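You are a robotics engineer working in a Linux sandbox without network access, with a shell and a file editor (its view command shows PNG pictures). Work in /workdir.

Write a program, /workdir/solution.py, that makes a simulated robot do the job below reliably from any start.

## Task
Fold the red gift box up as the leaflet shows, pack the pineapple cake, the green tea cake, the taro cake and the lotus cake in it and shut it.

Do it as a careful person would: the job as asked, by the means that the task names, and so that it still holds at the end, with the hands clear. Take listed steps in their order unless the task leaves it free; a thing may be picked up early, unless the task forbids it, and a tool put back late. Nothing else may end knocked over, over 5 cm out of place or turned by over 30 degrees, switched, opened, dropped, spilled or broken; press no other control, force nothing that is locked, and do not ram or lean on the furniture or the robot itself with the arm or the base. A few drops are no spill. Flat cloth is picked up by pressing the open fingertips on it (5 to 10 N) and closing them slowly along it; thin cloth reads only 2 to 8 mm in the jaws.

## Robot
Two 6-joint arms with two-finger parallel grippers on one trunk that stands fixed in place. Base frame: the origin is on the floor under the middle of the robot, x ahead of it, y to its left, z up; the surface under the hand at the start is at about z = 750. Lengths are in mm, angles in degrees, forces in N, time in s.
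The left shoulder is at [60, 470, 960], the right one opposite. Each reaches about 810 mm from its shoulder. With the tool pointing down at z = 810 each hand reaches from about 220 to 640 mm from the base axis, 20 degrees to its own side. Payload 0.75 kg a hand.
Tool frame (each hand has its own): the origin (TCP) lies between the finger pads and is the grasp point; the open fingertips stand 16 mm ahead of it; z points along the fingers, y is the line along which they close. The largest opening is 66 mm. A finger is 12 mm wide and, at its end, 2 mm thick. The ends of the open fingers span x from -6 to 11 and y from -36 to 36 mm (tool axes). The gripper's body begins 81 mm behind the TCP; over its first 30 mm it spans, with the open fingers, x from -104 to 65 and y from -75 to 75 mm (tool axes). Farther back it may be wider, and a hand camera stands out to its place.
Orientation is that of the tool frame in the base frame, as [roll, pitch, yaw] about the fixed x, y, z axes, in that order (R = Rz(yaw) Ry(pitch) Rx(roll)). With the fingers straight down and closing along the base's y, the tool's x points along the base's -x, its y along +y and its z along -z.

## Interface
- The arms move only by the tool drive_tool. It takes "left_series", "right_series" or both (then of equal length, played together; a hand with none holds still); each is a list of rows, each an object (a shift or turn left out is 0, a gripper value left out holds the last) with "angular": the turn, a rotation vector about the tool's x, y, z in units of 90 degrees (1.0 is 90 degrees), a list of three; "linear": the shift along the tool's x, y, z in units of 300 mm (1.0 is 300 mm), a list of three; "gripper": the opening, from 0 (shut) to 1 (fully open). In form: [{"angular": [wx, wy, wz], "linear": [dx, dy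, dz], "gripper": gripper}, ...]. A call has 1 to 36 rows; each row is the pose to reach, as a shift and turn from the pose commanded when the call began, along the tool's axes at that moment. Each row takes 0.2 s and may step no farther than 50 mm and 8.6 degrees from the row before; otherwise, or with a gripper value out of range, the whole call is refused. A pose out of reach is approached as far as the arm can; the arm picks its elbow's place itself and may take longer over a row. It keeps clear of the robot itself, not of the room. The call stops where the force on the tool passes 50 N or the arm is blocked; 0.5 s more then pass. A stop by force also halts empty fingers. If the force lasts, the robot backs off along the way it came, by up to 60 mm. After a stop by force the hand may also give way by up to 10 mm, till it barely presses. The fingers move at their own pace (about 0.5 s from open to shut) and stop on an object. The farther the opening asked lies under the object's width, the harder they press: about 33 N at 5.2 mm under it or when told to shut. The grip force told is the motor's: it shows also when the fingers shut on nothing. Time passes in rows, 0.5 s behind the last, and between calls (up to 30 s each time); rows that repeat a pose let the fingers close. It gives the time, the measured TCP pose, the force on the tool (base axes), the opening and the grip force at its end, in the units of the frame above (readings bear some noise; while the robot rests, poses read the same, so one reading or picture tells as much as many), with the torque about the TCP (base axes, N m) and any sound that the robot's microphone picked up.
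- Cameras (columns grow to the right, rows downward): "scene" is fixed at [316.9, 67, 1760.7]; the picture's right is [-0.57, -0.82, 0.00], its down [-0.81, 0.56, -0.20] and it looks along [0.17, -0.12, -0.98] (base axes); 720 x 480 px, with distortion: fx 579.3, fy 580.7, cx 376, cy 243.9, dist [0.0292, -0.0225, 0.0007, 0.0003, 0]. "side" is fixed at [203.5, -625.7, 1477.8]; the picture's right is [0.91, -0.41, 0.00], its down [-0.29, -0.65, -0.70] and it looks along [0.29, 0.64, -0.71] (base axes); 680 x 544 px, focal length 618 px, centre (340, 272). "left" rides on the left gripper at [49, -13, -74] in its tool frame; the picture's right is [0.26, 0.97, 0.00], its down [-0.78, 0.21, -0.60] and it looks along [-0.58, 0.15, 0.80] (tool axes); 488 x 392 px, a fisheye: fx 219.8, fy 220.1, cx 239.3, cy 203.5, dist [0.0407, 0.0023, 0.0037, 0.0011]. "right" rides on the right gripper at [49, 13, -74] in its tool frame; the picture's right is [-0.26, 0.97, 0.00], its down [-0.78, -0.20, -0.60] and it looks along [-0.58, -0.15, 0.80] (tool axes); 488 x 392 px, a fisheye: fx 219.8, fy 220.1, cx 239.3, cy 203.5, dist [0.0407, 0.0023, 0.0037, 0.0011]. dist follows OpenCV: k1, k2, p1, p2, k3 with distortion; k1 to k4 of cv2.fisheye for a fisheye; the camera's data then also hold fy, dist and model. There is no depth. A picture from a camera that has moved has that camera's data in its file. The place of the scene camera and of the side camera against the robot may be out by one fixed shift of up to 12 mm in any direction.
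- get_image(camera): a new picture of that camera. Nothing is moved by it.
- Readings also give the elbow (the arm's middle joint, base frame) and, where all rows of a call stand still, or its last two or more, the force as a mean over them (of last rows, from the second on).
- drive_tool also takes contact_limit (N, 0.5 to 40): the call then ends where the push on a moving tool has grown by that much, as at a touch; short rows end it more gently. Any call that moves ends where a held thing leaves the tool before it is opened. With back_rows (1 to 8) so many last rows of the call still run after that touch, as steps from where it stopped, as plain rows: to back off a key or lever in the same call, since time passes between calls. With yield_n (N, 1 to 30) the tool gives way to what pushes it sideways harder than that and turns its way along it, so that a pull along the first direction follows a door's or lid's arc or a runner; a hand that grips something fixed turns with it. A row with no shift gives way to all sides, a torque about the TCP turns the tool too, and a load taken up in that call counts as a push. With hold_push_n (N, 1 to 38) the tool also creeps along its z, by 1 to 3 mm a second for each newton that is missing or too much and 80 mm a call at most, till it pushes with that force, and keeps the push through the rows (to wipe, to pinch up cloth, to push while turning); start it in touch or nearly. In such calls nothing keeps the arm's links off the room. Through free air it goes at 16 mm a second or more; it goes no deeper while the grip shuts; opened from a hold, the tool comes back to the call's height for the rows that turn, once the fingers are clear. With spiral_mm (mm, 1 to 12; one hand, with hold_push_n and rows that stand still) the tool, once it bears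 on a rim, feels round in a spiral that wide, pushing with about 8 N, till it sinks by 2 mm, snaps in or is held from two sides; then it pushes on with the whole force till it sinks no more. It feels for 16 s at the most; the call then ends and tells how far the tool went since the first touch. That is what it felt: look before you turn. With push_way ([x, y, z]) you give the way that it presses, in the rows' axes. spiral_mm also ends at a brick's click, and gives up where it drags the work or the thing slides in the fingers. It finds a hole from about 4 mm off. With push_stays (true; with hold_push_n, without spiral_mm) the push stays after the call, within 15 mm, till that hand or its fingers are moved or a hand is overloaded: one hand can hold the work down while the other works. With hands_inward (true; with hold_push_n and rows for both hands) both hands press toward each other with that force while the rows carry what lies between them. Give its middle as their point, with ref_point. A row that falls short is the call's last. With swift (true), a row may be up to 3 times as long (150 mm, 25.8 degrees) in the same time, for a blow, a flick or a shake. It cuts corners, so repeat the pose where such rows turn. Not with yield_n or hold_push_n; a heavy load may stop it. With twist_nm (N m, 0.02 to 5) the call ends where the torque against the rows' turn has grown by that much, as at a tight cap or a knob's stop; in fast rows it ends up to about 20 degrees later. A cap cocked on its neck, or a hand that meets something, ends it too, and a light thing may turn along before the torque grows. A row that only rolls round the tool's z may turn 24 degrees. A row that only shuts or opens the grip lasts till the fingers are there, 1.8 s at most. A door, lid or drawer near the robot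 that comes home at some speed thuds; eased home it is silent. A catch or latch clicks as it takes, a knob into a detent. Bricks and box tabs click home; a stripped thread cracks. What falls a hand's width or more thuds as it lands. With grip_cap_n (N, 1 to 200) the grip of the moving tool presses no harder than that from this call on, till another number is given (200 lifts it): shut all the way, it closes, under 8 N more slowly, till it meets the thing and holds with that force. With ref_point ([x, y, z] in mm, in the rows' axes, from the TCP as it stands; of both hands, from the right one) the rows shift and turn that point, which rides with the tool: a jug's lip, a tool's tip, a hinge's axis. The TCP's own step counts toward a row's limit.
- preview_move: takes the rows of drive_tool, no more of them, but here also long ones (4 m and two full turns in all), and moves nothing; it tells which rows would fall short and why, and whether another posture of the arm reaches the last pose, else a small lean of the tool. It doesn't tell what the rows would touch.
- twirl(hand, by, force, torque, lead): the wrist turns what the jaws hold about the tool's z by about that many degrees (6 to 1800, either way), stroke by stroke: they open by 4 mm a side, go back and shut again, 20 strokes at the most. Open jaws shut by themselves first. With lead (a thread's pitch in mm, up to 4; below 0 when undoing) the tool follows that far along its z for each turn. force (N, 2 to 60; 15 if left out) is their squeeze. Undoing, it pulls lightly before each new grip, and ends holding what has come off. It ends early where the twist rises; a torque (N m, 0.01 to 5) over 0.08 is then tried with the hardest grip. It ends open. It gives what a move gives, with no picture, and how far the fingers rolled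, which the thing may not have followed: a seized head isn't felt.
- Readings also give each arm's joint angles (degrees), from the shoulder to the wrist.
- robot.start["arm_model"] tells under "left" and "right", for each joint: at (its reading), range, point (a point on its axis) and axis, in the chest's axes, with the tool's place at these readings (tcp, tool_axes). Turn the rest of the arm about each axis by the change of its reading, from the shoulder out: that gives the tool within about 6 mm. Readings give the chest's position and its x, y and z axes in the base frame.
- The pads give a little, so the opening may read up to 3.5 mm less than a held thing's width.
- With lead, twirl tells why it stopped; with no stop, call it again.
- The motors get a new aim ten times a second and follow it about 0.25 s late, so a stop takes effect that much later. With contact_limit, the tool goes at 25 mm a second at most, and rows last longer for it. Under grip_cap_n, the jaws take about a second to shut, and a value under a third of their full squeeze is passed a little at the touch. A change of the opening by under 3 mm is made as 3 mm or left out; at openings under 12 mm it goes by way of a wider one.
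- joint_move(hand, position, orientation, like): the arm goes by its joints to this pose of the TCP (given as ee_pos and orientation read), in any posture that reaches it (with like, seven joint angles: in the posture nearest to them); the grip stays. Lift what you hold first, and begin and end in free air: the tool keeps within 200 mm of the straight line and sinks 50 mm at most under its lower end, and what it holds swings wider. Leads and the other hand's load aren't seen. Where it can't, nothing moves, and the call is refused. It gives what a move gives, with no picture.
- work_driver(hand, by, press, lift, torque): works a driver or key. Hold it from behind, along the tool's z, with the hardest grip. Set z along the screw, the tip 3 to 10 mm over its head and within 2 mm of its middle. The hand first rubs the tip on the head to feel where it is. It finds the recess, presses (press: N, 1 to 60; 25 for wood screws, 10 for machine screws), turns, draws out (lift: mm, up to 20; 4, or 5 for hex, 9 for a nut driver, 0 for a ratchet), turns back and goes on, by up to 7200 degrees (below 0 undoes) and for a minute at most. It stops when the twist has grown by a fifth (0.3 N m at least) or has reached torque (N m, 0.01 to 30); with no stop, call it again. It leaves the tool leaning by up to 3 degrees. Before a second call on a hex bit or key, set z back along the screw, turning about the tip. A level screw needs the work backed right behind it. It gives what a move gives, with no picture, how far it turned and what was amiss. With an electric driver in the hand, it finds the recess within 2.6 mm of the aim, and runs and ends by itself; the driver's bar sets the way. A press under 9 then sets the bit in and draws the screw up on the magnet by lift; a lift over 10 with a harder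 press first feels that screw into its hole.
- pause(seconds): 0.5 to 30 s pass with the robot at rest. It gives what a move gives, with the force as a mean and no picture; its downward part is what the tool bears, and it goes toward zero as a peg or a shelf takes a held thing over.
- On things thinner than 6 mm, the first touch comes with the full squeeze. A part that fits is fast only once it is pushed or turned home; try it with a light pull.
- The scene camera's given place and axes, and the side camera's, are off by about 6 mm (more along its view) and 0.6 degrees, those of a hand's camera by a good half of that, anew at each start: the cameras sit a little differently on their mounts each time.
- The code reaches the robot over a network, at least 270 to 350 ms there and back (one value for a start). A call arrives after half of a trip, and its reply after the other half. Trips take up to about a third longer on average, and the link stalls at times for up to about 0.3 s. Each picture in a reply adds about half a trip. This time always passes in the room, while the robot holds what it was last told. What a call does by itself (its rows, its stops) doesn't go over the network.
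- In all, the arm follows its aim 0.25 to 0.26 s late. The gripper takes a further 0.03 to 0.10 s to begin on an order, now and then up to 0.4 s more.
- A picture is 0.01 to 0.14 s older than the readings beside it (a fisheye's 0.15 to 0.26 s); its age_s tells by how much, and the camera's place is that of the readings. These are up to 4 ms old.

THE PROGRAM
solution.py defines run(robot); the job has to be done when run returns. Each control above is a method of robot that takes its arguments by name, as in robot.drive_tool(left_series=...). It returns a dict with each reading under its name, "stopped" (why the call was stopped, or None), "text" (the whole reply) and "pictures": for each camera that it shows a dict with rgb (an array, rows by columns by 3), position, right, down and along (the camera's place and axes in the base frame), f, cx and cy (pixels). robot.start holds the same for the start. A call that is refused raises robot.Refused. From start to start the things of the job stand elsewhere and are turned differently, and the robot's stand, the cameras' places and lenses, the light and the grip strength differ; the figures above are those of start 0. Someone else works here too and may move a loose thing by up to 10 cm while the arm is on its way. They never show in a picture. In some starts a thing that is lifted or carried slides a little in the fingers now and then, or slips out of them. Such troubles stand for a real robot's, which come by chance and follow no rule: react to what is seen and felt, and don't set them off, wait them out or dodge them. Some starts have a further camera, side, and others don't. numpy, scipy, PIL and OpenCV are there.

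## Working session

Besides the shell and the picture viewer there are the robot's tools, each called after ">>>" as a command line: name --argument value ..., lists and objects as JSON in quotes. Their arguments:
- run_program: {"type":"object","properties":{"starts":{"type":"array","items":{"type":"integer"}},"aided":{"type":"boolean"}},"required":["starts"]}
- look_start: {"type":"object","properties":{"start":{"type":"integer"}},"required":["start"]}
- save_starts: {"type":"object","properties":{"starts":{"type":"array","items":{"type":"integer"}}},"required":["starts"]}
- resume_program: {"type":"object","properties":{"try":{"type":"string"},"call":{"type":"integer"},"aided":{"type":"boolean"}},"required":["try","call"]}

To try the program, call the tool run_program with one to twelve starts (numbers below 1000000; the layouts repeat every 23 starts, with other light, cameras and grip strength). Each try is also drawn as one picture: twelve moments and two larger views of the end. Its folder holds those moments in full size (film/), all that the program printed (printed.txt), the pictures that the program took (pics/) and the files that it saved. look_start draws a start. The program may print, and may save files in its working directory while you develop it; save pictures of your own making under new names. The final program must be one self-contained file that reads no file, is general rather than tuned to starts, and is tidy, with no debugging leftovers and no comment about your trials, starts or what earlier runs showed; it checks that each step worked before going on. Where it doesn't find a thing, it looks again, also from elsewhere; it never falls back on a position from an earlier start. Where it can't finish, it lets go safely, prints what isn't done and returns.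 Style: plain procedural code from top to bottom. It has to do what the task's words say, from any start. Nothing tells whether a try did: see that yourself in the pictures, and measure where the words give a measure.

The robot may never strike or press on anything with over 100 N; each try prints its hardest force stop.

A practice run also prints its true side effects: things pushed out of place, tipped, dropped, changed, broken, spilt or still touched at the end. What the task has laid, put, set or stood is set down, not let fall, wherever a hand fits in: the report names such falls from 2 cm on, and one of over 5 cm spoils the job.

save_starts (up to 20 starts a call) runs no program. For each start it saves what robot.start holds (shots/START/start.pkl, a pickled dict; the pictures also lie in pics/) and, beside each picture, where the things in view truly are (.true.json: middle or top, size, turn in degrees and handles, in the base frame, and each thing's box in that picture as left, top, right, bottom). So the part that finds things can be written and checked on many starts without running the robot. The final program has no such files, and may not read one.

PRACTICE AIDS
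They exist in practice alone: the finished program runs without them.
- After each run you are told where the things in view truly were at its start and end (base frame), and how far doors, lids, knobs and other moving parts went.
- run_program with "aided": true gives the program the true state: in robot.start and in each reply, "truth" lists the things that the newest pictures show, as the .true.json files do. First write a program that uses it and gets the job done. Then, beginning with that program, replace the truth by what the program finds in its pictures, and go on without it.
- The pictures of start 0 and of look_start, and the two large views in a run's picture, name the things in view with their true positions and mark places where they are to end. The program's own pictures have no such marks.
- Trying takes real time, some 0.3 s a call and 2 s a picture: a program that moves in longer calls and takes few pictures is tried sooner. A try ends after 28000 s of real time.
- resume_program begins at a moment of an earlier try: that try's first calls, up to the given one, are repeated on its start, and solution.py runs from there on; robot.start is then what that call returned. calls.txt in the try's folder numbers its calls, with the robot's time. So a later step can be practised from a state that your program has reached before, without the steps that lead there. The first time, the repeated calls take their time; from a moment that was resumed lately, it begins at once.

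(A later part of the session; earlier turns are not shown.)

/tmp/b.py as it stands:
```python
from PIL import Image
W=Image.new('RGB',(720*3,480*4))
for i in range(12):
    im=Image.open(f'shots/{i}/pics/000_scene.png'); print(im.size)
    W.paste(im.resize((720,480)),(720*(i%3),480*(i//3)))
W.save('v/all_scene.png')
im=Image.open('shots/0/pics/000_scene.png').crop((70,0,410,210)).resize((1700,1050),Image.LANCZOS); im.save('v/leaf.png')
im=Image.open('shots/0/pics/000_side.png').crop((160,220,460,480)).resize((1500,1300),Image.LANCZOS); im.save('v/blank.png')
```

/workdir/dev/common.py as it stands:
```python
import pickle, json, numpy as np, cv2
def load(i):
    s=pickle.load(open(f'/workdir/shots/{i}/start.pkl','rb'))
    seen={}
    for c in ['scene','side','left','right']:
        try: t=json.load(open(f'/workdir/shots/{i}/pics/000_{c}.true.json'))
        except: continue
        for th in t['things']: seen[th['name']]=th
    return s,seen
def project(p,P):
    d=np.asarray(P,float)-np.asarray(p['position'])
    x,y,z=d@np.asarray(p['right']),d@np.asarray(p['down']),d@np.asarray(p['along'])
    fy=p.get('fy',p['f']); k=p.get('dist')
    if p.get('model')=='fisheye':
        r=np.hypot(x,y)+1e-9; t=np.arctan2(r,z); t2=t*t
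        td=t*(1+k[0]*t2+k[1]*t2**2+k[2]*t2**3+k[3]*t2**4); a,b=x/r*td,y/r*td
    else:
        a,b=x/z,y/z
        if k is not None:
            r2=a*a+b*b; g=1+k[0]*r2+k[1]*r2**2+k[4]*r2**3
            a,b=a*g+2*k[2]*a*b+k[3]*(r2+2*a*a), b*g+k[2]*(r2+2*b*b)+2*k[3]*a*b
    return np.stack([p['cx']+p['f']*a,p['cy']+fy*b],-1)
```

View /workdir/v/m.png

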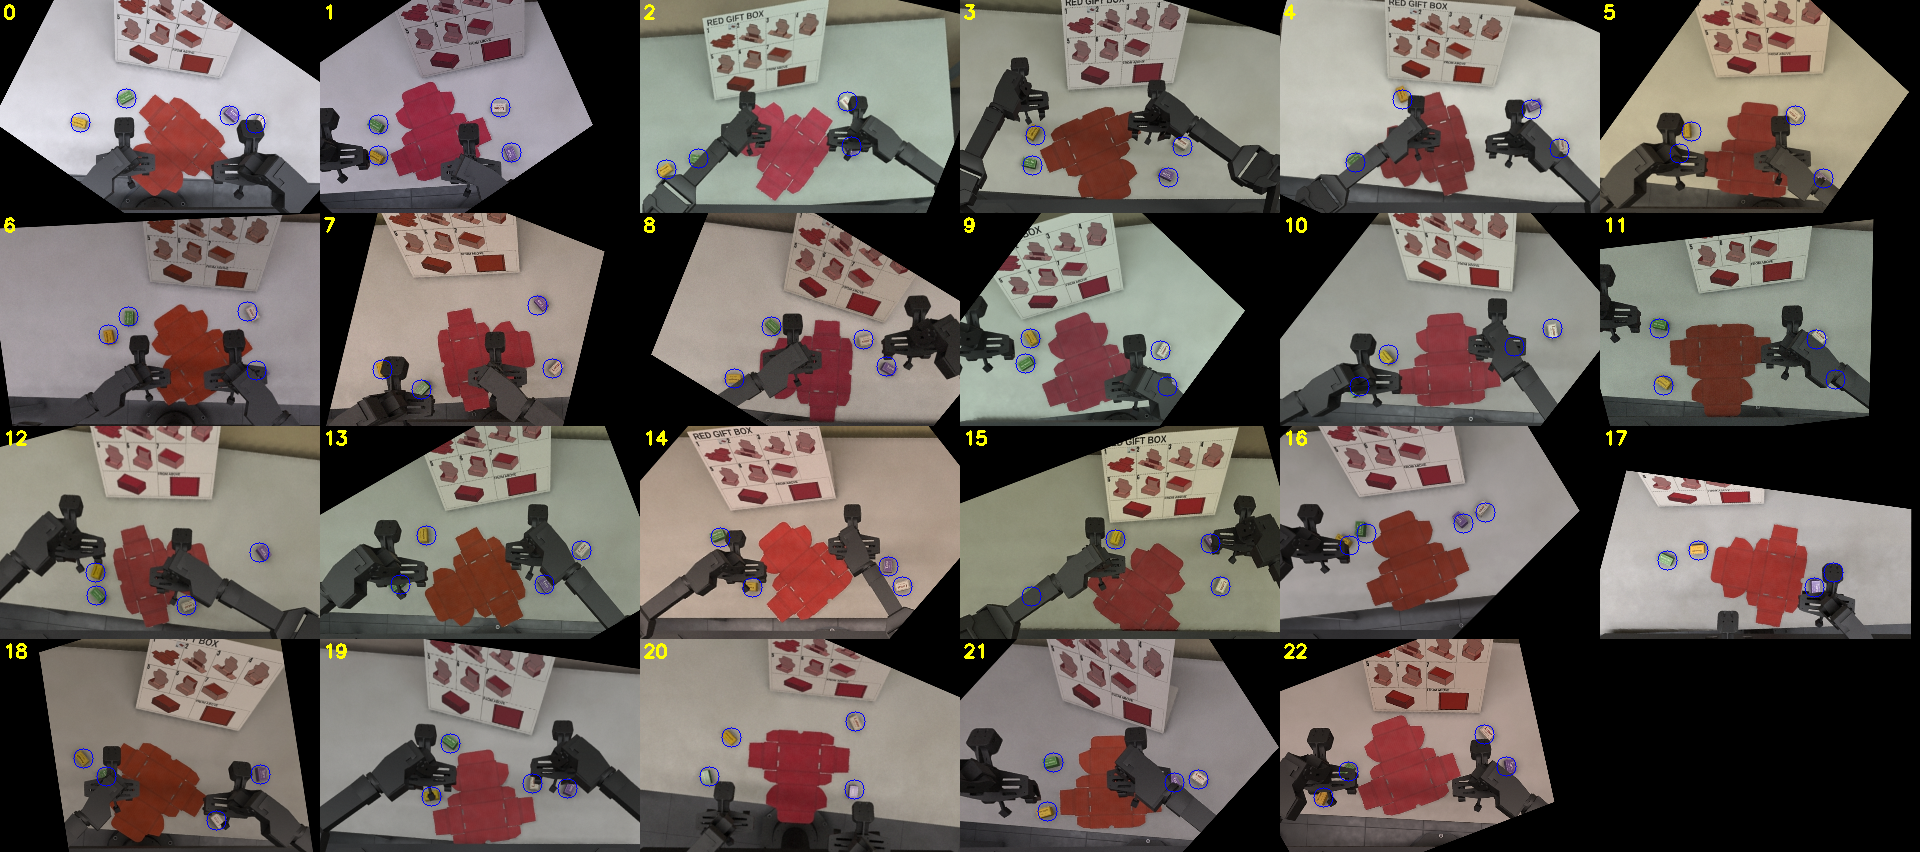

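```bash
cd /workdir; ls dev; wc -l dev/*.py | tail -40; cat dev/k.py dev/b.py dev/m.py
```

```text
an1.py
an2.py
an3.py
an4.py
b.py
c.py
common.py
dbg.py
e1.py
e10.py
e11.py
e11_side_ok.py
e2.py
e3.py
e4.py
e5.py
e6.py
e7.py
e8.py
e9.py
geo.py
k.py
l.sh
m.py
mk.sh
mock.py
mont.py
pk.sh
ref.npy
s.py
t.py
v.py
   37 dev/an1.py
   36 dev/an2.py
   24 dev/an3.py
   26 dev/an4.py
  122 dev/b.py
  136 dev/c.py
   22 dev/common.py
   57 dev/dbg.py
   36 dev/e1.py
   14 dev/e10.py
   19 dev/e11.py
   19 dev/e11_side_ok.py
   19 dev/e2.py
   23 dev/e3.py
   16 dev/e4.py
   19 dev/e5.py
   23 dev/e6.py
   17 dev/e7.py
    7 dev/e8.py
   11 dev/e9.py
   43 dev/geo.py
  113 dev/k.py
  169 dev/m.py
   42 dev/mock.py
   14 dev/mont.py
  218 dev/s.py
   98 dev/t.py
   75 dev/v.py
 1455 total
import numpy as np
import cv2
from scipy.optimize import least_squares
from scipy.spatial.transform import Rotation as Rot

HANDS = ("left", "right")
SIDE = {"left": 1.0, "right": -1.0}
UPPER, FORE, WRIST = np.hypot(60.0, 300.0), 300.0, 199.7
BEND = np.arctan2(60.0, 300.0)


def unit(v):
    v = np.asarray(v, float)
    return v / np.linalg.norm(v)


def turn(axis, angle):
    """Homogeneous turn by angle (radians) about axis 0, 1 or 2."""
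    i, j = (axis + 1) % 3, (axis + 2) % 3
    T = np.eye(4)
    T[i, i] = T[j, j] = np.cos(angle)
    T[j, i] = np.sin(angle)
    T[i, j] = -T[j, i]
    return T


def shift(x, y, z):
    T = np.eye(4)
    T[:3, 3] = x, y, z
    return T


def pose(R, p):
    T = np.eye(4)
    T[:3, :3], T[:3, 3] = R, p
    return T


def twist(v):
    return pose(cv2.Rodrigues(np.array(v[3:6], float))[0], v[:3])


def untwist(T):
    return np.r_[T[:3, 3], Rot.from_matrix(T[:3, :3]).as_rotvec()]


def inv(T):
    return pose(T[:3, :3].T, -T[:3, :3].T @ T[:3, 3])


def apply(T, P):
    return np.asarray(P, float) @ T[:3, :3].T + T[:3, 3]


def links(hand, q):
    """Frames after each of the six joints, then the tool frame."""
    s = SIDE[hand]
    out = [shift(60, 470 * s, 959.9) @ turn(2, -s * q[0])]
    out.append(out[-1] @ turn(1, q[1]))
    out.append(out[-1] @ shift(60, 0, 300) @ turn(1, q[2]))
    out.append(out[-1] @ turn(2, -s * q[3]))
    out.append(out[-1] @ shift(0, 0, FORE) @ turn(1, q[4]))
    out.append(out[-1] @ turn(2, -s * q[5]))
    out.append(out[-1] @ shift(0, 0, WRIST))
    return out


def solve_joints(hand, T):
    """Joint angles for a tool pose, elbow up and wrist bent down; None if out of reach."""
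    s = SIDE[hand]
    w = apply(T, [0, 0, -WRIST]) - [60, 470 * s, 959.9]
    d = np.linalg.norm(w)
    if d > UPPER + FORE - 0.5:
        return None
    q0 = -s * np.arctan2(w[1], w[0])
    q1 = np.arctan2(np.hypot(w[0], w[1]), w[2]) - np.arccos((UPPER ** 2 + d * d - FORE ** 2) / (2 * UPPER * d)) - BEND
    q2 = np.arccos((d * d - UPPER ** 2 - FORE ** 2) / (2 * UPPER * FORE)) + BEND
    M = (turn(2, -s * q0) @ turn(1, q1 + q2))[:3, :3].T @ T[:3, :3]
    return np.array([q0, q1, q2, -s * np.arctan2(M[1, 2], M[0, 2]), np.arccos(np.clip(M[2, 2], -1, 1)),
                     -s * np.arctan2(M[2, 1], -M[2, 0])])


def read_pose(reply, hand):
    return pose(Rot.from_euler("xyz", reply[hand + "_orientation"], degrees=True).as_matrix(), reply[hand + "_ee_pos"])


def read_joints(reply, hand):
    return np.radians(np.delete(reply[hand + "_joint angles"], 2))


def camera_pose(pic):
    R = Rot.from_matrix(np.c_[pic["right"], pic["down"], pic["along"]]).as_matrix()
    return pose(R, pic["position"])


def project(pic, P):
    """Pixels of points given in the camera's own axes."""
    x, y, z = P[..., 0], P[..., 1], P[..., 2]
    k = pic.get("dist")
    if pic.get("model") == "fisheye":
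        r = np.hypot(x, y) + 1e-9
        t = np.arctan2(r, z)
        g = t * np.polyval([k[3], k[2], k[1], k[0], 1], t * t) / r
        a, b = x * g, y * g
    else:
        z = np.maximum(z, 1.0)
        a, b = x / z, y / z
        if k is not None:
            r2 = np.minimum(a * a + b * b, 1.5)
            g = np.polyval([k[4], k[1], k[0], 1], r2)
            a, b = (a * g + 2 * k[2] * a * b + k[3] * (r2 + 2 * a * a),
                    b * g + k[2] * (r2 + 2 * b * b) + 2 * k[3] * a * b)
    return np.stack([pic["cx"] + pic["f"] * a, pic["cy"] + pic.get("fy", pic["f"]) * b], -1)


# ---------------------------------------------------------------- the box

def mirrored(half):
    return half + [(-u, v) for u, v in half[::-1]]


def make_panels():
    """name -> (parent, axis of the crease, its sense, its place, outline in the flat blank)."""
    notch = [(11 * np.sin(a), -107 + 11 * np.cos(a)) for a in np.radians([10, 30, 50, 70, 90])]
    panels = {
        "floor": (None, 0, 0, 0, mirrored([(88.3, -54), (88.3, 54)])),
        "front": ("floor", 0, -1, -54, mirrored(notch + [(85, -107), (85, -54)])),
        "back": ("floor", 0, 1, 54, mirrored([(85, 54), (85, 107)])),
        "lid": ("back", 0, 1, 107, mirrored([(77, 107), (77, 211.4)])),
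        "tuck": ("lid", 0, 1, 211.4, mirrored([(72, 211.4), (72, 238), (69.7, 246), (65, 252.5), (58, 256.7), (50, 258)])),
    }
    ear = [(85, 56), (131, 57), (135, 61), (135, 88.5), (110, 103), (85, 104.5)]
    wing = [(77, 108.5), (89, 113), (99, 121), (110, 135), (120.5, 154), (120.5, 189.5), (77, 204.5)]
    for s, n in ((1, "+"), (-1, "-")):
        for name, parent, at, outline in (
                ("outer", "floor", 88.3, [(88.3, -55), (142, -55), (142, 55), (88.3, 55)]),
                ("top", "outer" + n, 141.3, [(141.3, -51), (148.1, -51), (148.1, 51), (141.3, 51)]),
                ("inner", "top" + n, 148.1, [(148.1, -51), (199.3, -48), (199.3, 48), (148.1, 51)]),
                ("fear", "front", 85, [(u, -v) for u, v in ear[::-1]]),
                ("bear", "back", 85, ear),
                ("wing", "lid", 77, wing)):
            panels[name + n] = (parent, 1, -s, s * at, [(s * u, v) for u, v in outline[::s]])
    return panels


PANELS = make_panels()
CARD = 3.0


def panel_frames(folds):
    """Where each panel of the flat blank lies in the box's frame, for fold angles in degrees."""
    frames = {}
    for name, (parent, axis, sense, at, _) in PANELS.items():
        if parent is None:
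            frames[name] = np.eye(4)
            continue
        p = np.array([at * axis, at * (1 - axis), CARD / 2])
        frames[name] = frames[parent] @ shift(*p) @ turn(axis, sense * np.radians(folds.get(name, 0))) @ shift(*-p)
    return frames


def make_rims():
    """name -> points along the panel's outline and the outward direction at each."""
    rims = {}
    for name, panel in PANELS.items():
        corners = np.array(panel[4], float)
        points, normals, dense = [], [], []
        for a, b in zip(corners, np.roll(corners, -1, 0)):
            n = max(1, int(np.linalg.norm(b - a) / 5))
            d = unit(b - a)
            points += [np.r_[a + (b - a) * (i + 0.5) / n, 0] for i in range(n)]
            dense += [np.r_[a + (b - a) * i / n, 0] for i in range(n)]
            normals += [[d[1], -d[0], 0]] * n
        rims[name] = np.array(points), np.array(normals), np.array(dense)
    return rims


RIMS = make_rims()


def silhouette(pic, view, folds):
    """Rim points of the model that lie on its outline in the picture: panel, point, pixel, outward direction."""
    frames = panel_frames(folds)
    h, w = pic["rgb"].shape[:2]
    mask = np.zeros((h, w), np.uint8)
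    names, points, pixels, normals = [], [], [], []
    for name, (P, N, dense) in RIMS.items():
        T = view @ frames[name]
        for z in (0, CARD / 2, CARD):
            cv2.fillPoly(mask, [np.round(project(pic, apply(T, dense + [0, 0, z])) * 8).astype(np.int32)], 1, shift=3)
        low, high = project(pic, apply(T, P)), project(pic, apply(T, P + [0, 0, CARD]))
        along = project(pic, apply(T, P + np.cross([0, 0, 1], N))) - low
        n = np.c_[along[:, 1], -along[:, 0]] / (np.linalg.norm(along, axis=1)[:, None] + 1e-9)
        n *= np.sign(np.sum(n * (project(pic, apply(T, P + N)) - low), 1))[:, None]
        upper = np.sum((high - low) * n, 1) > 0
        names += [name] * len(P)
        points.append(P + np.outer(upper, [0, 0, CARD]))
        pixels.append(np.where(upper[:, None], high, low))
        normals.append(n)
    names, points, pixels, normals = np.array(names), np.vstack(points), np.vstack(pixels), np.vstack(normals)
    keep = np.all((pixels > 6) & (pixels < [w - 7, h - 7]), 1)
    for step in (2, 4):
        at = np.clip(np.round(pixels + step * normals).astype(int), 0, [w - 1, h - 1])
        keep &= mask[at[:, 1], at[:, 0]] == 0
    return names[keep], points[keep], pixels[keep], normals[keep], mask


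def redness(pic):
    """How much of each pixel is red card (0 to 1), and its brightness against the table's."""
    if "red" not in pic:
        rgb = cv2.GaussianBlur(pic["rgb"].astype(np.float32), (0, 0), 0.7)
        low = rgb.min(2)
        pale = rgb[(low > 0.55 * rgb.max(2)) & (low > 0.7 * np.percentile(low, 98))]
        rgb /= np.median(pale, 0) if len(pale) > 50 else 160.0
        rest = np.maximum(rgb[..., 1], 0.5 * (rgb[..., 1] + rgb[..., 2]))
        pic["even"] = rgb
        pic["red"] = (rgb[..., 0] - rest) / (rgb[..., 0] + rest + 0.15)
    return pic["red"], pic["even"]


def find_edges(pic, pixels, normals, reach):
    """For each outline point, how far outward the card really ends; NaN where that isn't seen."""
    red, even = redness(pic)
    steps = np.arange(-reach - 3, reach + 3.01, 0.5)
    at = (pixels[:, None] + steps[None, :, None] * normals[:, None]).astype(np.float32)
    r = cv2.remap(red, at[..., 0], at[..., 1], cv2.INTER_LINEAR)
    g = cv2.remap(even[..., 1], at[..., 0], at[..., 1], cv2.INTER_LINEAR)
    slope = g[:, 7:-5] - g[:, 5:-7]
    good = (r[:, 1:-11] > 0.2) & (r[:, 11:-1] < 0.14) & (g[:, 11:-1] > 0.55) & (slope > 0.04)
    good &= (slope >= g[:, 8:-4] - g[:, 6:-6]) & (slope >= g[:, 6:-6] - g[:, 4:-8])
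    best = np.argmin(np.where(good, np.abs(steps[6:-6]) - 10 * slope, 1e3), 1)
    rows = np.arange(len(pixels))
    a, b, c = (g[rows, best + 7 + k] - g[rows, best + 5 + k] for k in (-1, 0, 1))
    fine = 0.25 * (a - c) / np.minimum(a - 2 * b + c, -1e-6)
    return np.where(good[rows, best], steps[6:-6][best] + np.clip(fine, -0.5, 0.5), np.nan)


# ---------------------------------------------------------------- moving the arms

TIP = shift(2.5, 0, 16)
MASSES = [(1, 0.79, [20, 0, 226]), (2, 0.32, [0, 0, 106]), (3, 0.41, [0, 0, 251]), (4, 0.12, [0, 0, 47]),
          (5, 0.85, [-17, 0, 109])]
STIFFNESS = np.array([75.0, 340.0, 270.0, 70.0, 90.0, 15.0])
SAG = np.radians([0, 0.145, 0.09, 0.4, 0.3, 0])
DRAG = np.radians([0.16, 0.33, 0.42, 0.2, 0.2, 0.25])
DRAG_BY_LOAD = np.radians([0, 0.058, 0, 0, 0, 0])
HOME = np.radians([10, -5, 95, 0, 80, 0])
LOWEST = np.radians([-100, -95, 16, -160, 14, -165])
HIGHEST = np.radians([120, 67, 170, 160, 120, 165])

STATE = {}
ARM = {}


class Trouble(Exception):
    """A step could not be done."""


def jacobian(hand, q, point=None, frames=None):
    """Shift (mm) and turn of a point on the arm for each radian of each joint."""
    frames = frames or links(hand, q)
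    point = (frames[6] @ TIP)[:3, 3] if point is None else point
    axes = np.array([frames[i][:3, 1] if i in (1, 2, 4) else -SIDE[hand] * frames[i][:3, 2] for i in range(6)])
    return np.c_[np.cross(axes, point - np.array([F[:3, 3] for F in frames[:6]])), axes].T


def weight_torque(hand, q):
    frames = links(hand, q)
    return sum(-9.81e-3 * mass * jacobian(hand, q, apply(frames[k], at), frames)[2] * (np.arange(6) <= k)
               for k, mass, at in MASSES)


def tip_pose(hand, q=None):
    """Where the fingertips truly are."""
    arm = ARM[hand]
    return arm["base"] @ links(hand, (arm["q"] if q is None else q) + arm["offsets"])[6] @ TIP


def joints_for(hand, T):
    q = solve_joints(hand, inv(ARM[hand]["base"]) @ T @ inv(TIP))
    if q is None or np.any(q < LOWEST) or np.any(q > HIGHEST):
        raise Trouble("a place is out of the %s hand's reach %s" % (hand, q is not None and np.degrees(q)))
    return q - ARM[hand]["offsets"]


def note(reply):
    STATE["reply"] = reply
    for hand in HANDS:
        q = read_joints(reply, hand)
        miss = read_pose(reply, hand)[:3, 3] - links(hand, q)[6][:3, 3]
        J = jacobian(hand, q)[:3]
        ARM[hand]["q"] = q + J.T @ np.linalg.solve(J @ J.T + 1e4 * np.eye(3), miss)
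    return reply


def jump(hand, q):
    """Go to a posture by the joints. This also makes the commanded pose known again."""
    T = links(hand, q)[6]
    note(STATE["robot"].joint_move(hand=hand, position=T[:3, 3].tolist(),
                                   orientation=Rot.from_matrix(T[:3, :3]).as_euler("xyz", degrees=True).tolist()))
    ARM[hand].update(command=T, wanted=q, aim=tip_pose(hand, q), lean=np.zeros(6), trim=np.zeros(6), force=np.zeros(3))


def command_for(hand, T, force):
    """The pose to command so that the soft arm, with its sag and friction, gets to T and pushes there."""
    arm = ARM[hand]
    q = joints_for(hand, T)
    load = weight_torque(hand, q)
    arm["lean"] = np.clip(arm["lean"] + (q - arm["wanted"]) / np.radians(0.1), -1, 1)
    arm.update(wanted=q, aim=T, force=force)
    push = jacobian(hand, q)[:3].T @ force / 1000 / STIFFNESS
    return links(hand, q - SAG * load + arm["lean"] * (DRAG + DRAG_BY_LOAD * np.abs(load)) + push + arm["trim"])[6]


def blend(A, B, t):
    step = untwist(inv(A) @ B)
    return A @ twist(step * t)


def send(commands, **options):
    """Play lists of (commanded pose, opening), one list a hand."""
    count = max(len(rows) for rows in commands.values())
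    last = {hand: ARM[hand]["command"] for hand in commands}
    queue = []
    for i in range(count):
        goal = {hand: rows[min(i, len(rows) - 1)] for hand, rows in commands.items()}
        steps = [untwist(inv(last[hand]) @ goal[hand][0]) for hand in goal]
        n = 1 + int(max(max(np.linalg.norm(v[:3]) / 45, np.linalg.norm(v[3:]) / np.radians(8)) for v in steps))
        queue += [{hand: (blend(last[hand], T, (k + 1) / n), grip) for hand, (T, grip) in goal.items()} for k in range(n)]
        last = {hand: goal[hand][0] for hand in goal}
    while queue:
        n = 1
        while n < min(36, len(queue)) and all(np.linalg.norm(untwist(inv(ARM[hand]["command"]) @ T)[3:]) < 1.5 and
                                              np.linalg.norm((inv(ARM[hand]["command"]) @ T)[:3, 3]) < 295
                                              for hand, (T, _) in queue[n].items()):
            n += 1
        part, queue = queue[:n], queue[n:]
        series = {}
        for hand in commands:
            steps = [untwist(inv(ARM[hand]["command"]) @ row[hand][0]) for row in part]
            series[hand + "_series"] = [{"linear": (v[:3] / 300).tolist(), "angular": (v[3:] / (np.pi / 2)).tolist(),
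                                         "gripper": float(row[hand][1] / 66)} for v, row in zip(steps, part)]
        reply = note(STATE["robot"].drive_tool(**series, **options))
        for hand in commands:
            ARM[hand]["command"], ARM[hand]["grip"] = part[-1][hand]
        STATE["heard"] += [line for line in reply["text"].splitlines() if "click" in line or "sound" in line]
        if reply["stopped"]:
            raise Trouble("a move was stopped: %s" % reply["stopped"])


def route(hand, poses, speed=100, grip=None, force=(0, 0, 0)):
    """Commands along straight lines through the given fingertip poses, at a speed in mm/s."""
    arm = ARM[hand]
    poses = [arm["aim"]] + list(poses)
    steps = [untwist(inv(A) @ B) for A, B in zip(poses, poses[1:])]
    ends = np.cumsum([max(np.linalg.norm(v[:3]), 120 * np.linalg.norm(v[3:]), 1e-6) for v in steps])
    n = max(2, int(np.ceil(ends[-1] / (0.2 * speed))))
    marks = np.linspace(0, ends[-1], n + 1)[1:]
    if ends[-1] / n > 5:
        marks = np.r_[marks[:-1], ends[-1] - np.array([0.35, 0.08, 0]) * ends[-1] / n]
    before, rows = arm["force"], []
    for k, t in enumerate(np.interp(marks, np.r_[0, ends], np.arange(len(poses)))):
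        i = min(int(t), len(steps) - 1)
        push = before + (np.asarray(force) - before) * min(1, (k + 1) / 2)
        rows.append((command_for(hand, blend(poses[i], poses[i + 1], t - i), push), arm["grip"] if grip is None else grip))
    return rows


def move(hand, *poses, speed=100, grip=None, force=(0, 0, 0), **options):
    send({hand: route(hand, poses or [ARM[hand]["aim"]], speed, grip, force)}, **options)


def settle(hand, within=1.0):
    """In free air, work off what friction has left between the fingertips and their aim."""
    arm = ARM[hand]
    for _ in range(3):
        if np.linalg.norm(tip_pose(hand)[:3, 3] - arm["aim"][:3, 3]) < within:
            break
        miss = arm["wanted"] - arm["q"]
        off = np.abs(miss) * np.linalg.norm(jacobian(hand, arm["q"])[:3], axis=0) > 0.4 * within
        behind = off & (miss * arm["lean"] > 0) & (np.abs(arm["lean"]) > 0.9)
        arm["trim"] = np.clip(arm["trim"] + np.where(behind, miss, 0), -0.01, 0.01)
        arm["lean"] = np.where(off, np.sign(miss), arm["lean"])
        move(hand)


def swing(hand, q, grip=None):
    """Commands that take the arm to a posture by its joints."""
    start = ARM[hand]["wanted"]
    n = 1 + int(np.max(np.abs(q - start)) / np.radians(5))
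    ARM[hand]["trim"] = np.zeros(6)
    return route(hand, [tip_pose(hand, start + (q - start) * (i + 1) / n) for i in range(n)], 170, grip)


def begin(robot):
    STATE.update(robot=robot, heard=[], fixed={}, views=[], folds={})
    for hand in HANDS:
        mount = inv(read_pose(robot.start, hand) @ TIP) @ camera_pose(robot.start["pictures"][hand])
        ARM[hand] = dict(base=np.eye(4), offsets=np.zeros(6), given_mount=mount, mount=mount, grip=66.0)
    for name in ("scene", "side"):
        if name in robot.start["pictures"]:
            STATE["fixed"][name] = camera_pose(robot.start["pictures"][name])
    for hand in HANDS:
        jump(hand, HOME)
```

```bash
cd /workdir; cat dev/c.py dev/v.py dev/t.py
```

```text
# ---------------------------------------------------------------- seeing

def snap(name):
    """A new picture, with the camera's corrected pose."""
    pic = dict(STATE["robot"].get_image(camera=name)["pictures"][name], name=name)
    pic["pose"] = tip_pose(name) @ ARM[name]["mount"] if name in HANDS else STATE["fixed"][name]
    return pic


def level(x, y, z, yaw):
    return shift(x, y, z) @ turn(2, yaw)


def from_above(pic, image, z, cell):
    """The image laid out on the level plane z: rows along x from 0, columns along y from -750."""
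    X, Y = np.meshgrid(np.arange(0, 900, cell), np.arange(-750, 750, cell), indexing="ij")
    at = project(pic, apply(inv(pic["pose"]), np.stack([X, Y, np.full(X.shape, z)], -1))).astype(np.float32)
    return cv2.remap(image, at[..., 0], at[..., 1], cv2.INTER_LINEAR)


def search_blank(pic, z):
    """Rough pose of the flat blank in a picture, and the share of it that is seen red."""
    red, even = redness(pic)
    votes = np.where(red > 0.22, 1.0, np.where(even[..., 1] > 0.6, -1.0, 0.0)).astype(np.float32)
    plan = from_above(pic, votes, z + CARD, 4.0)
    best = (-np.inf, None)
    for yaw in np.radians(np.arange(0, 360, 3)):
        shape = np.zeros((151, 151), np.float32)
        for panel in PANELS.values():
            corners = np.array(panel[4]) @ turn(2, yaw)[:2, :2].T / 4 + 75
            cv2.fillPoly(shape, [np.round(corners[:, ::-1] * 8).astype(np.int32)], 1, shift=3)
        score = cv2.filter2D(plan, -1, 2 * shape - cv2.dilate(shape, np.ones((7, 7))), borderType=cv2.BORDER_CONSTANT)
        i, j = np.unravel_index(np.argmax(score), score.shape)
        if score[i, j] / shape.sum() > best[0]:
            best = (score[i, j] / shape.sum(), level(4.0 * i, 4.0 * j - 750, z, yaw))
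    return best


def fit_view(pic, view, reaches):
    """Pose of the flat blank in the camera's axes, and how firmly the picture fixes it; None if it doesn't fit."""
    for reach in reaches:
        _, P, pixels, normals, _ = silhouette(pic, view, {})
        gap = find_edges(pic, pixels, normals, reach) if len(P) else np.zeros(0)
        seen = np.isfinite(gap)
        if seen.sum() < 50:
            return None
        P, normals, goal = P[seen], normals[seen], (pixels + normals * gap[:, None])[seen]
        for _ in range(4):
            misses = [np.sum((project(pic, apply(view @ twist(v), P)) - goal) * normals, 1)
                      for v in np.vstack([np.zeros(6), 1e-4 * np.eye(6)])]
            J = (np.array(misses[1:]) - misses[0]).T / 1e-4
            weight = 1 / (1 + (5 * misses[0] / reach) ** 2)
            firmness = J.T @ (J * weight[:, None]) + np.diag([0.01] * 3 + [100] * 3)
            view = view @ twist(-np.linalg.solve(firmness, J.T @ (weight * misses[0])))
    return (view, firmness) if np.median(np.abs(misses[0])) < 0.45 else None


def calibrate():
    """Fit joint offsets, camera mounts and the blank's places to all pictures of the flat blank."""
    views, places = STATE["views"], STATE["places"]
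    rigid = np.r_[1, 1, 1, np.radians([1, 1, 1])]
    spreads = {"table": np.array([30.0])}
    for hand in HANDS:
        spreads[hand, "offsets"] = np.radians([1.5, 0.7, 1, 3, 3, 2])
        spreads[hand, "mount"] = rigid * [3, 3, 3, 0.5, 0.5, 0.3]
        spreads[hand, "base"] = rigid * [1.5, 1.5, 1.5, 0.25, 0.25, 0.1]
    spreads.update({name: rigid * [8, 8, 12, 0.7, 0.7, 0.7] for name in STATE["fixed"]})
    spreads.update({i: np.array([30, 30, 0.1]) for i in range(len(places))})
    cuts = np.cumsum([len(v) for v in spreads.values()])

    def unpack(x):
        return {key: part * spreads[key] for key, part in zip(spreads, np.split(x, cuts[:-1]))}

    def place(p, i):
        return places[i] @ level(p[i][0], p[i][1], p["table"][0], p[i][2])

    def camera(p, pic):
        name = pic["name"]
        if name not in HANDS:
            return camera_pose(pic) @ twist(p[name])
        return (base(p, name) @ links(name, pic["q"] + p[name, "offsets"])[6] @ TIP @ twist(p[name, "mount"])
                @ ARM[name]["given_mount"])

    def base(p, hand):
        return shift(60, 470 * SIDE[hand], 900) @ twist(p[hand, "base"]) @ shift(-60, -470 * SIDE[hand], -900)

    def misfit(x, fits):
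        p = unpack(x)
        return np.concatenate([x] + [root @ untwist(inv(view) @ inv(camera(p, pic)) @ place(p, pic["place"]))
                                     for pic, view, root in fits])

    x = np.zeros(cuts[-1])
    for wide in (True, False):
        fits, p = [], unpack(x)
        for pic in views:
            reaches = (36, 30, 24, 18, 12, 8, 5, 3) if wide and pic["name"] in HANDS else (10, 6, 3, 3)
            fit = fit_view(pic, inv(camera(p, pic)) @ place(p, pic["place"]), reaches)
            if fit:
                doubt = 0.3 * np.linalg.inv(fit[1]) + np.diag((rigid * [0.4, 0.4, 0.4, 0.08, 0.08, 0.08]) ** 2)
                fits.append((pic, fit[0], np.linalg.cholesky(np.linalg.inv(doubt)).T))
        result = least_squares(misfit, x, args=(fits,), loss="soft_l1", f_scale=2.5, max_nfev=12)
        x = result.x
    p = unpack(x)
    for hand in HANDS:
        arm = ARM[hand]
        arm.update(base=base(p, hand), offsets=p[hand, "offsets"], mount=twist(p[hand, "mount"]) @ arm["given_mount"])
        arm["aim"] = tip_pose(hand, arm["wanted"])
    for pic in views:
        if pic["name"] not in HANDS:
            STATE["fixed"][pic["name"]] = camera(p, pic)
    places[:] = [place(p, i) for i in range(len(places))]
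    STATE["box"] = places[-1]
    good = np.abs(result.fun[len(x):].reshape(-1, 6)).max(1) < 5
    return {name: sum(ok for ok, fit in zip(good, fits) if fit[0]["name"] == name) for name in HANDS + tuple(STATE["fixed"])}


LOOKS = [[-8, 45, 48, -14, 86, -72], [12, 27, 88, -41, 64, -56], [4, 13, 105, -52, 53, -17], [-5, 20, 90, -6, 72, -27],
         [0, 14, 113, 24, 30, 10], [0, 33, 72, 23, 81, 37], [-2, 40, 54, 27, 59, 112], [-14, 28, 93, 60, 35, 104]]


def survey(looks):
    """Take pictures of the flat blank with every camera, and calibrate on them."""
    STATE.setdefault("places", []).append(STATE["box"])
    place = len(STATE["places"]) - 1
    STATE["views"] += [dict(snap(name), place=place) for name in STATE["fixed"]]
    middle = apply(STATE["box"], [0, 35, 0])
    for hand in HANDS:
        waist = np.arctan2(470 - SIDE[hand] * middle[1], middle[0] - 60)
        for look in looks:
            rows = swing(hand, np.radians(look) + [waist, 0, 0, 0, 0, 0], 66)
            send({hand: rows + rows[-1:] * 2})
            STATE["views"].append(dict(snap(hand), place=place, q=ARM[hand]["q"]))
        send({hand: swing(hand, HOME)})
    return calibrate()


def votes(pic):
    """+1 where the picture shows red card, -1 where it shows the table, 0 elsewhere; at half size."""
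    if "votes" not in pic:
        red, even = redness(pic)
        pic["votes"] = np.where(red > 0.22, 1, np.where(even[..., 1] > 0.5, -1, 0)).astype(np.float32)[::2, ::2]
    return pic["votes"]


OUTLINES = {name: np.vstack([np.linspace(a, b, 1 + int(np.linalg.norm(np.subtract(b, a)) / 30), endpoint=False)
                             for a, b in zip(panel[4], panel[4][1:] + panel[4][:1])]) for name, panel in PANELS.items()}


def overlap(pics, box, folds):
    """How well the model covers the red in the pictures, and no table."""
    frames = panel_frames(folds)
    points = np.vstack([apply(box @ frames[name], np.c_[P, np.full(len(P), CARD / 2)]) for name, P in OUTLINES.items()])
    cuts = np.cumsum([len(P) for P in OUTLINES.values()])[:-1]
    score = 0.0
    for pic in pics:
        mask = np.zeros(votes(pic).shape, np.uint8)
        for part in np.split(np.round(project(pic, apply(inv(pic["pose"]), points)) * 4).astype(np.int32), cuts):
            cv2.fillPoly(mask, [part], 1, shift=3)
        score += votes(pic)[mask > 0].sum() / max((votes(pic) > 0).sum(), 1000)
    return score / len(pics)


def fit_edges(pics, box, folds, names, reaches=(8, 5, 3)):
    """Refine the box's place and the named folds on the card's outline; also gives how firmly each is fixed."""
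    folds = dict(folds)
    spread = np.r_[10, 10, 0.1, np.full(len(names), 8.0)]
    for reach in reaches:
        marks = []
        for pic in pics:
            panel, P, pixels, normals, _ = silhouette(pic, inv(pic["pose"]) @ box, folds)
            gap = find_edges(pic, pixels, normals, reach) if len(P) else np.zeros(0)
            seen = np.isfinite(gap)
            index = [list(PANELS).index(name) for name in panel[seen]]
            marks.append((pic, index, np.c_[P[seen], np.ones(seen.sum())], normals[seen], (pixels + normals * gap[:, None])[seen]))

        def misses(x):
            x = x * spread
            frames = np.array(list(panel_frames({**folds, **{n: folds.get(n, 0) + d for n, d in zip(names, x[3:])}}).values()))
            return np.concatenate([np.sum((project(pic, np.einsum("nij,nj->ni", (inv(pic["pose"]) @ box @ level(x[0], x[1], 0, x[2]) @ frames)[index], P))
                                           - goal) * normals, 1) for pic, index, P, normals, goal in marks])

        x = np.zeros(len(spread))
        first = misses(x)
        J = np.array([misses(step) - first for step in 1e-3 * np.eye(len(x))]).T / 1e-3
        for _ in range(6):
            weight = 1 / (1 + (4 * (first + J @ x) / reach) ** 2)
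            firmness = 0.25 * J.T @ (J * weight[:, None]) + np.eye(len(x))
            x = -np.linalg.solve(firmness, 0.25 * J.T @ (weight * first))
        x = x * spread
        box = box @ level(x[0], x[1], 0, x[2])
        folds.update({n: folds.get(n, 0) + d for n, d in zip(names, x[3:])})
    return box, folds, np.sqrt(np.diag(np.linalg.inv(firmness))) * spread


def fit_box(pics, scans):
    """Bring the model into line with the pictures; scans gives the range to search for each fold that has changed."""
    box, folds = STATE["box"], dict(STATE["folds"])
    for step in (12, 6, 3):
        for name, (low, high) in scans.items():
            angles = np.arange(low, high + 1, 6.0) if step > 3 else folds[name] + np.arange(-6.0, 7, 2)
            folds[name] = max(angles, key=lambda a: overlap(pics, box, {**folds, name: a}) - 2e-5 * abs(a - folds.get(name, 0)))
        for _ in range(12):
            tries = [box] + [box @ level(x, y, 0, w / 150) for x, y, w in step * np.vstack([np.eye(3), -np.eye(3)])]
            best = np.argmax([overlap(pics, T, folds) for T in tries])
            if best == 0:
                break
            box = tries[best]
    STATE["box"], STATE["folds"], STATE["doubt"] = fit_edges(pics, box, folds, list(folds))
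    return overlap(pics, STATE["box"], STATE["folds"])


# ---------------------------------------------------------------- placing the hands

UP, AHEAD = np.array([0, 0, 1.0]), np.array([1.0, 0, 0])


def axes(z, x):
    z = unit(z)
    y = unit(np.cross(z, x))
    return np.c_[np.cross(y, z), y, z]


def tool(p, z, x):
    return STATE["box"] @ pose(axes(z, x), p)


HAND_CORNERS = np.array([(x, s * y, z) for s in (1, -1) for x, y, z in
                         ((-30, 75, -97), (22, 75, -97), (-107, 22, -108), (-107, 22, -152), (63, 26, -85), (0, 36, 0))])


def reachable(hand, T):
    """Whether the arm gets there, with the hand clear of the robot's own platform."""
    corners = apply(T, HAND_CORNERS)
    if np.any((corners[:, 0] < 224) & (corners[:, 2] < 860)):
        return False
    try:
        return joints_for(hand, T) is not None
    except Trouble:
        return False


def leaning(hand, p, least=20):
    """A fingertip pose at p with the hand leaning to its own side, as upright as the reach allows."""
    for tilt in range(least, 46, 5):
        for ahead in (0, 0.2, 0.4):
            T = pose(axes([ahead, -SIDE[hand] * np.tan(np.radians(tilt)), -1], -AHEAD), p)
            if reachable(hand, shift(8, -8 * SIDE[hand], -5) @ T) and reachable(hand, shift(0, 0, 40) @ T):
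                return T
    return None


def watching(hand):
    """A posture beside the box from which the hand's camera sees all of it."""
    middle = STATE["box"][:3, 3]
    eye = np.array([middle[0] - 30, middle[1] + 230 * SIDE[hand], middle[2] + 270])
    view = axes(middle + [0, 0, 30] - eye, -SIDE[hand] * AHEAD)
    return joints_for(hand, pose(view, eye) @ turn(0, np.radians(-12)) @ inv(ARM[hand]["mount"]))


def look(**scans):
    """Step back, take a picture with every camera, and bring the model of the box up to date."""
    rows = {hand: swing(hand, watching(hand), 66) for hand in HANDS}
    send({hand: rows[hand] + rows[hand][-1:] for hand in HANDS})
    STATE["pics"] = [snap(name) for name in HANDS + tuple(STATE["fixed"])]
    return fit_box(STATE["pics"], scans)


def find_table():
    """How far ahead the table begins, in front of the robot."""
    pic = snap("scene")
    red, even = redness(pic)
    plan = from_above(pic, (even.min(2) > 0.6).astype(np.float32), STATE["box"][2, 3], 5.0)
    plan = cv2.morphologyEx((plan > 0.5).astype(np.uint8), cv2.MORPH_OPEN, np.ones((7, 7)))[:, 60:240]
    hull = cv2.fillConvexPoly(np.zeros_like(plan), cv2.convexHull(cv2.findNonZero(plan)), 1)
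    STATE["edge"] = 5.0 * np.argmax(hull[:, 70:111].all(1))


def slide_blank(goal):
    """Drag the flat blank to a pose with the fingertips of both hands, in strokes."""
    middle = shift(0, 42, 0)
    spots = [(u, v) for v, wide in ((-80, 110), (-30, 180), (30, 180), (80, 110), (130, 70), (175, 100), (235, 50))
             for u in np.linspace(-wide, wide, 1 + wide // 20)]
    for _ in range(7):
        start = STATE["box"] @ middle
        way = untwist(inv(start) @ goal @ middle)
        if np.linalg.norm(way[:2]) < 15 and abs(way[5]) < 0.1:
            return
        for share in (1, 0.7, 0.5, 0.35, 0.2):
            path = [start @ twist(way * share * t) @ inv(middle) for t in np.linspace(0, 1, 7)]
            tracks = [np.array([apply(T, [u, v, CARD + 1]) for T in path]) for u, v in spots]
            tracks = [P for P in tracks if max(295, STATE["edge"] + 20) < P[:, 0].min() and P[:, 0].max() < goal[0, 3] + 130]
            usable = [[P for P in tracks if all(leaning(hand, p) is not None for p in P[::3])] for hand in HANDS]
            pairs = [(np.min(P[:, 1] - Q[:, 1]), P, Q) for P in usable[0] for Q in usable[1]]
            apart, *pair = max(pairs, key=lambda pair: pair[0], default=[0])
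            if apart > 170:
                break
        else:
            raise Trouble("the blank can't be reached with both hands")
        poses = {hand: [leaning(hand, p) for p in P] for hand, P in zip(HANDS, pair)}
        send({hand: swing(hand, joints_for(hand, shift(0, 0, 40) @ poses[hand][0]), 0) for hand in HANDS})
        send({hand: route(hand, poses[hand][:1], 50) + route(hand, poses[hand][:1], force=-8 * UP) for hand in HANDS})
        send({hand: [(command_for(hand, blend(A, B, t), 2 * unit(B[:3, 3] - A[:3, 3]) - 8 * UP), 0)
                     for A, B in zip(poses[hand], poses[hand][1:]) for t in (0.33, 0.67, 1)] for hand in HANDS})
        send({hand: route(hand, [poses[hand][-1]]) + route(hand, [shift(0, 0, 40) @ poses[hand][-1]]) for hand in HANDS})
        STATE["box"] = path[-1]
        look()
    raise Trouble("the blank doesn't slide into place")
```

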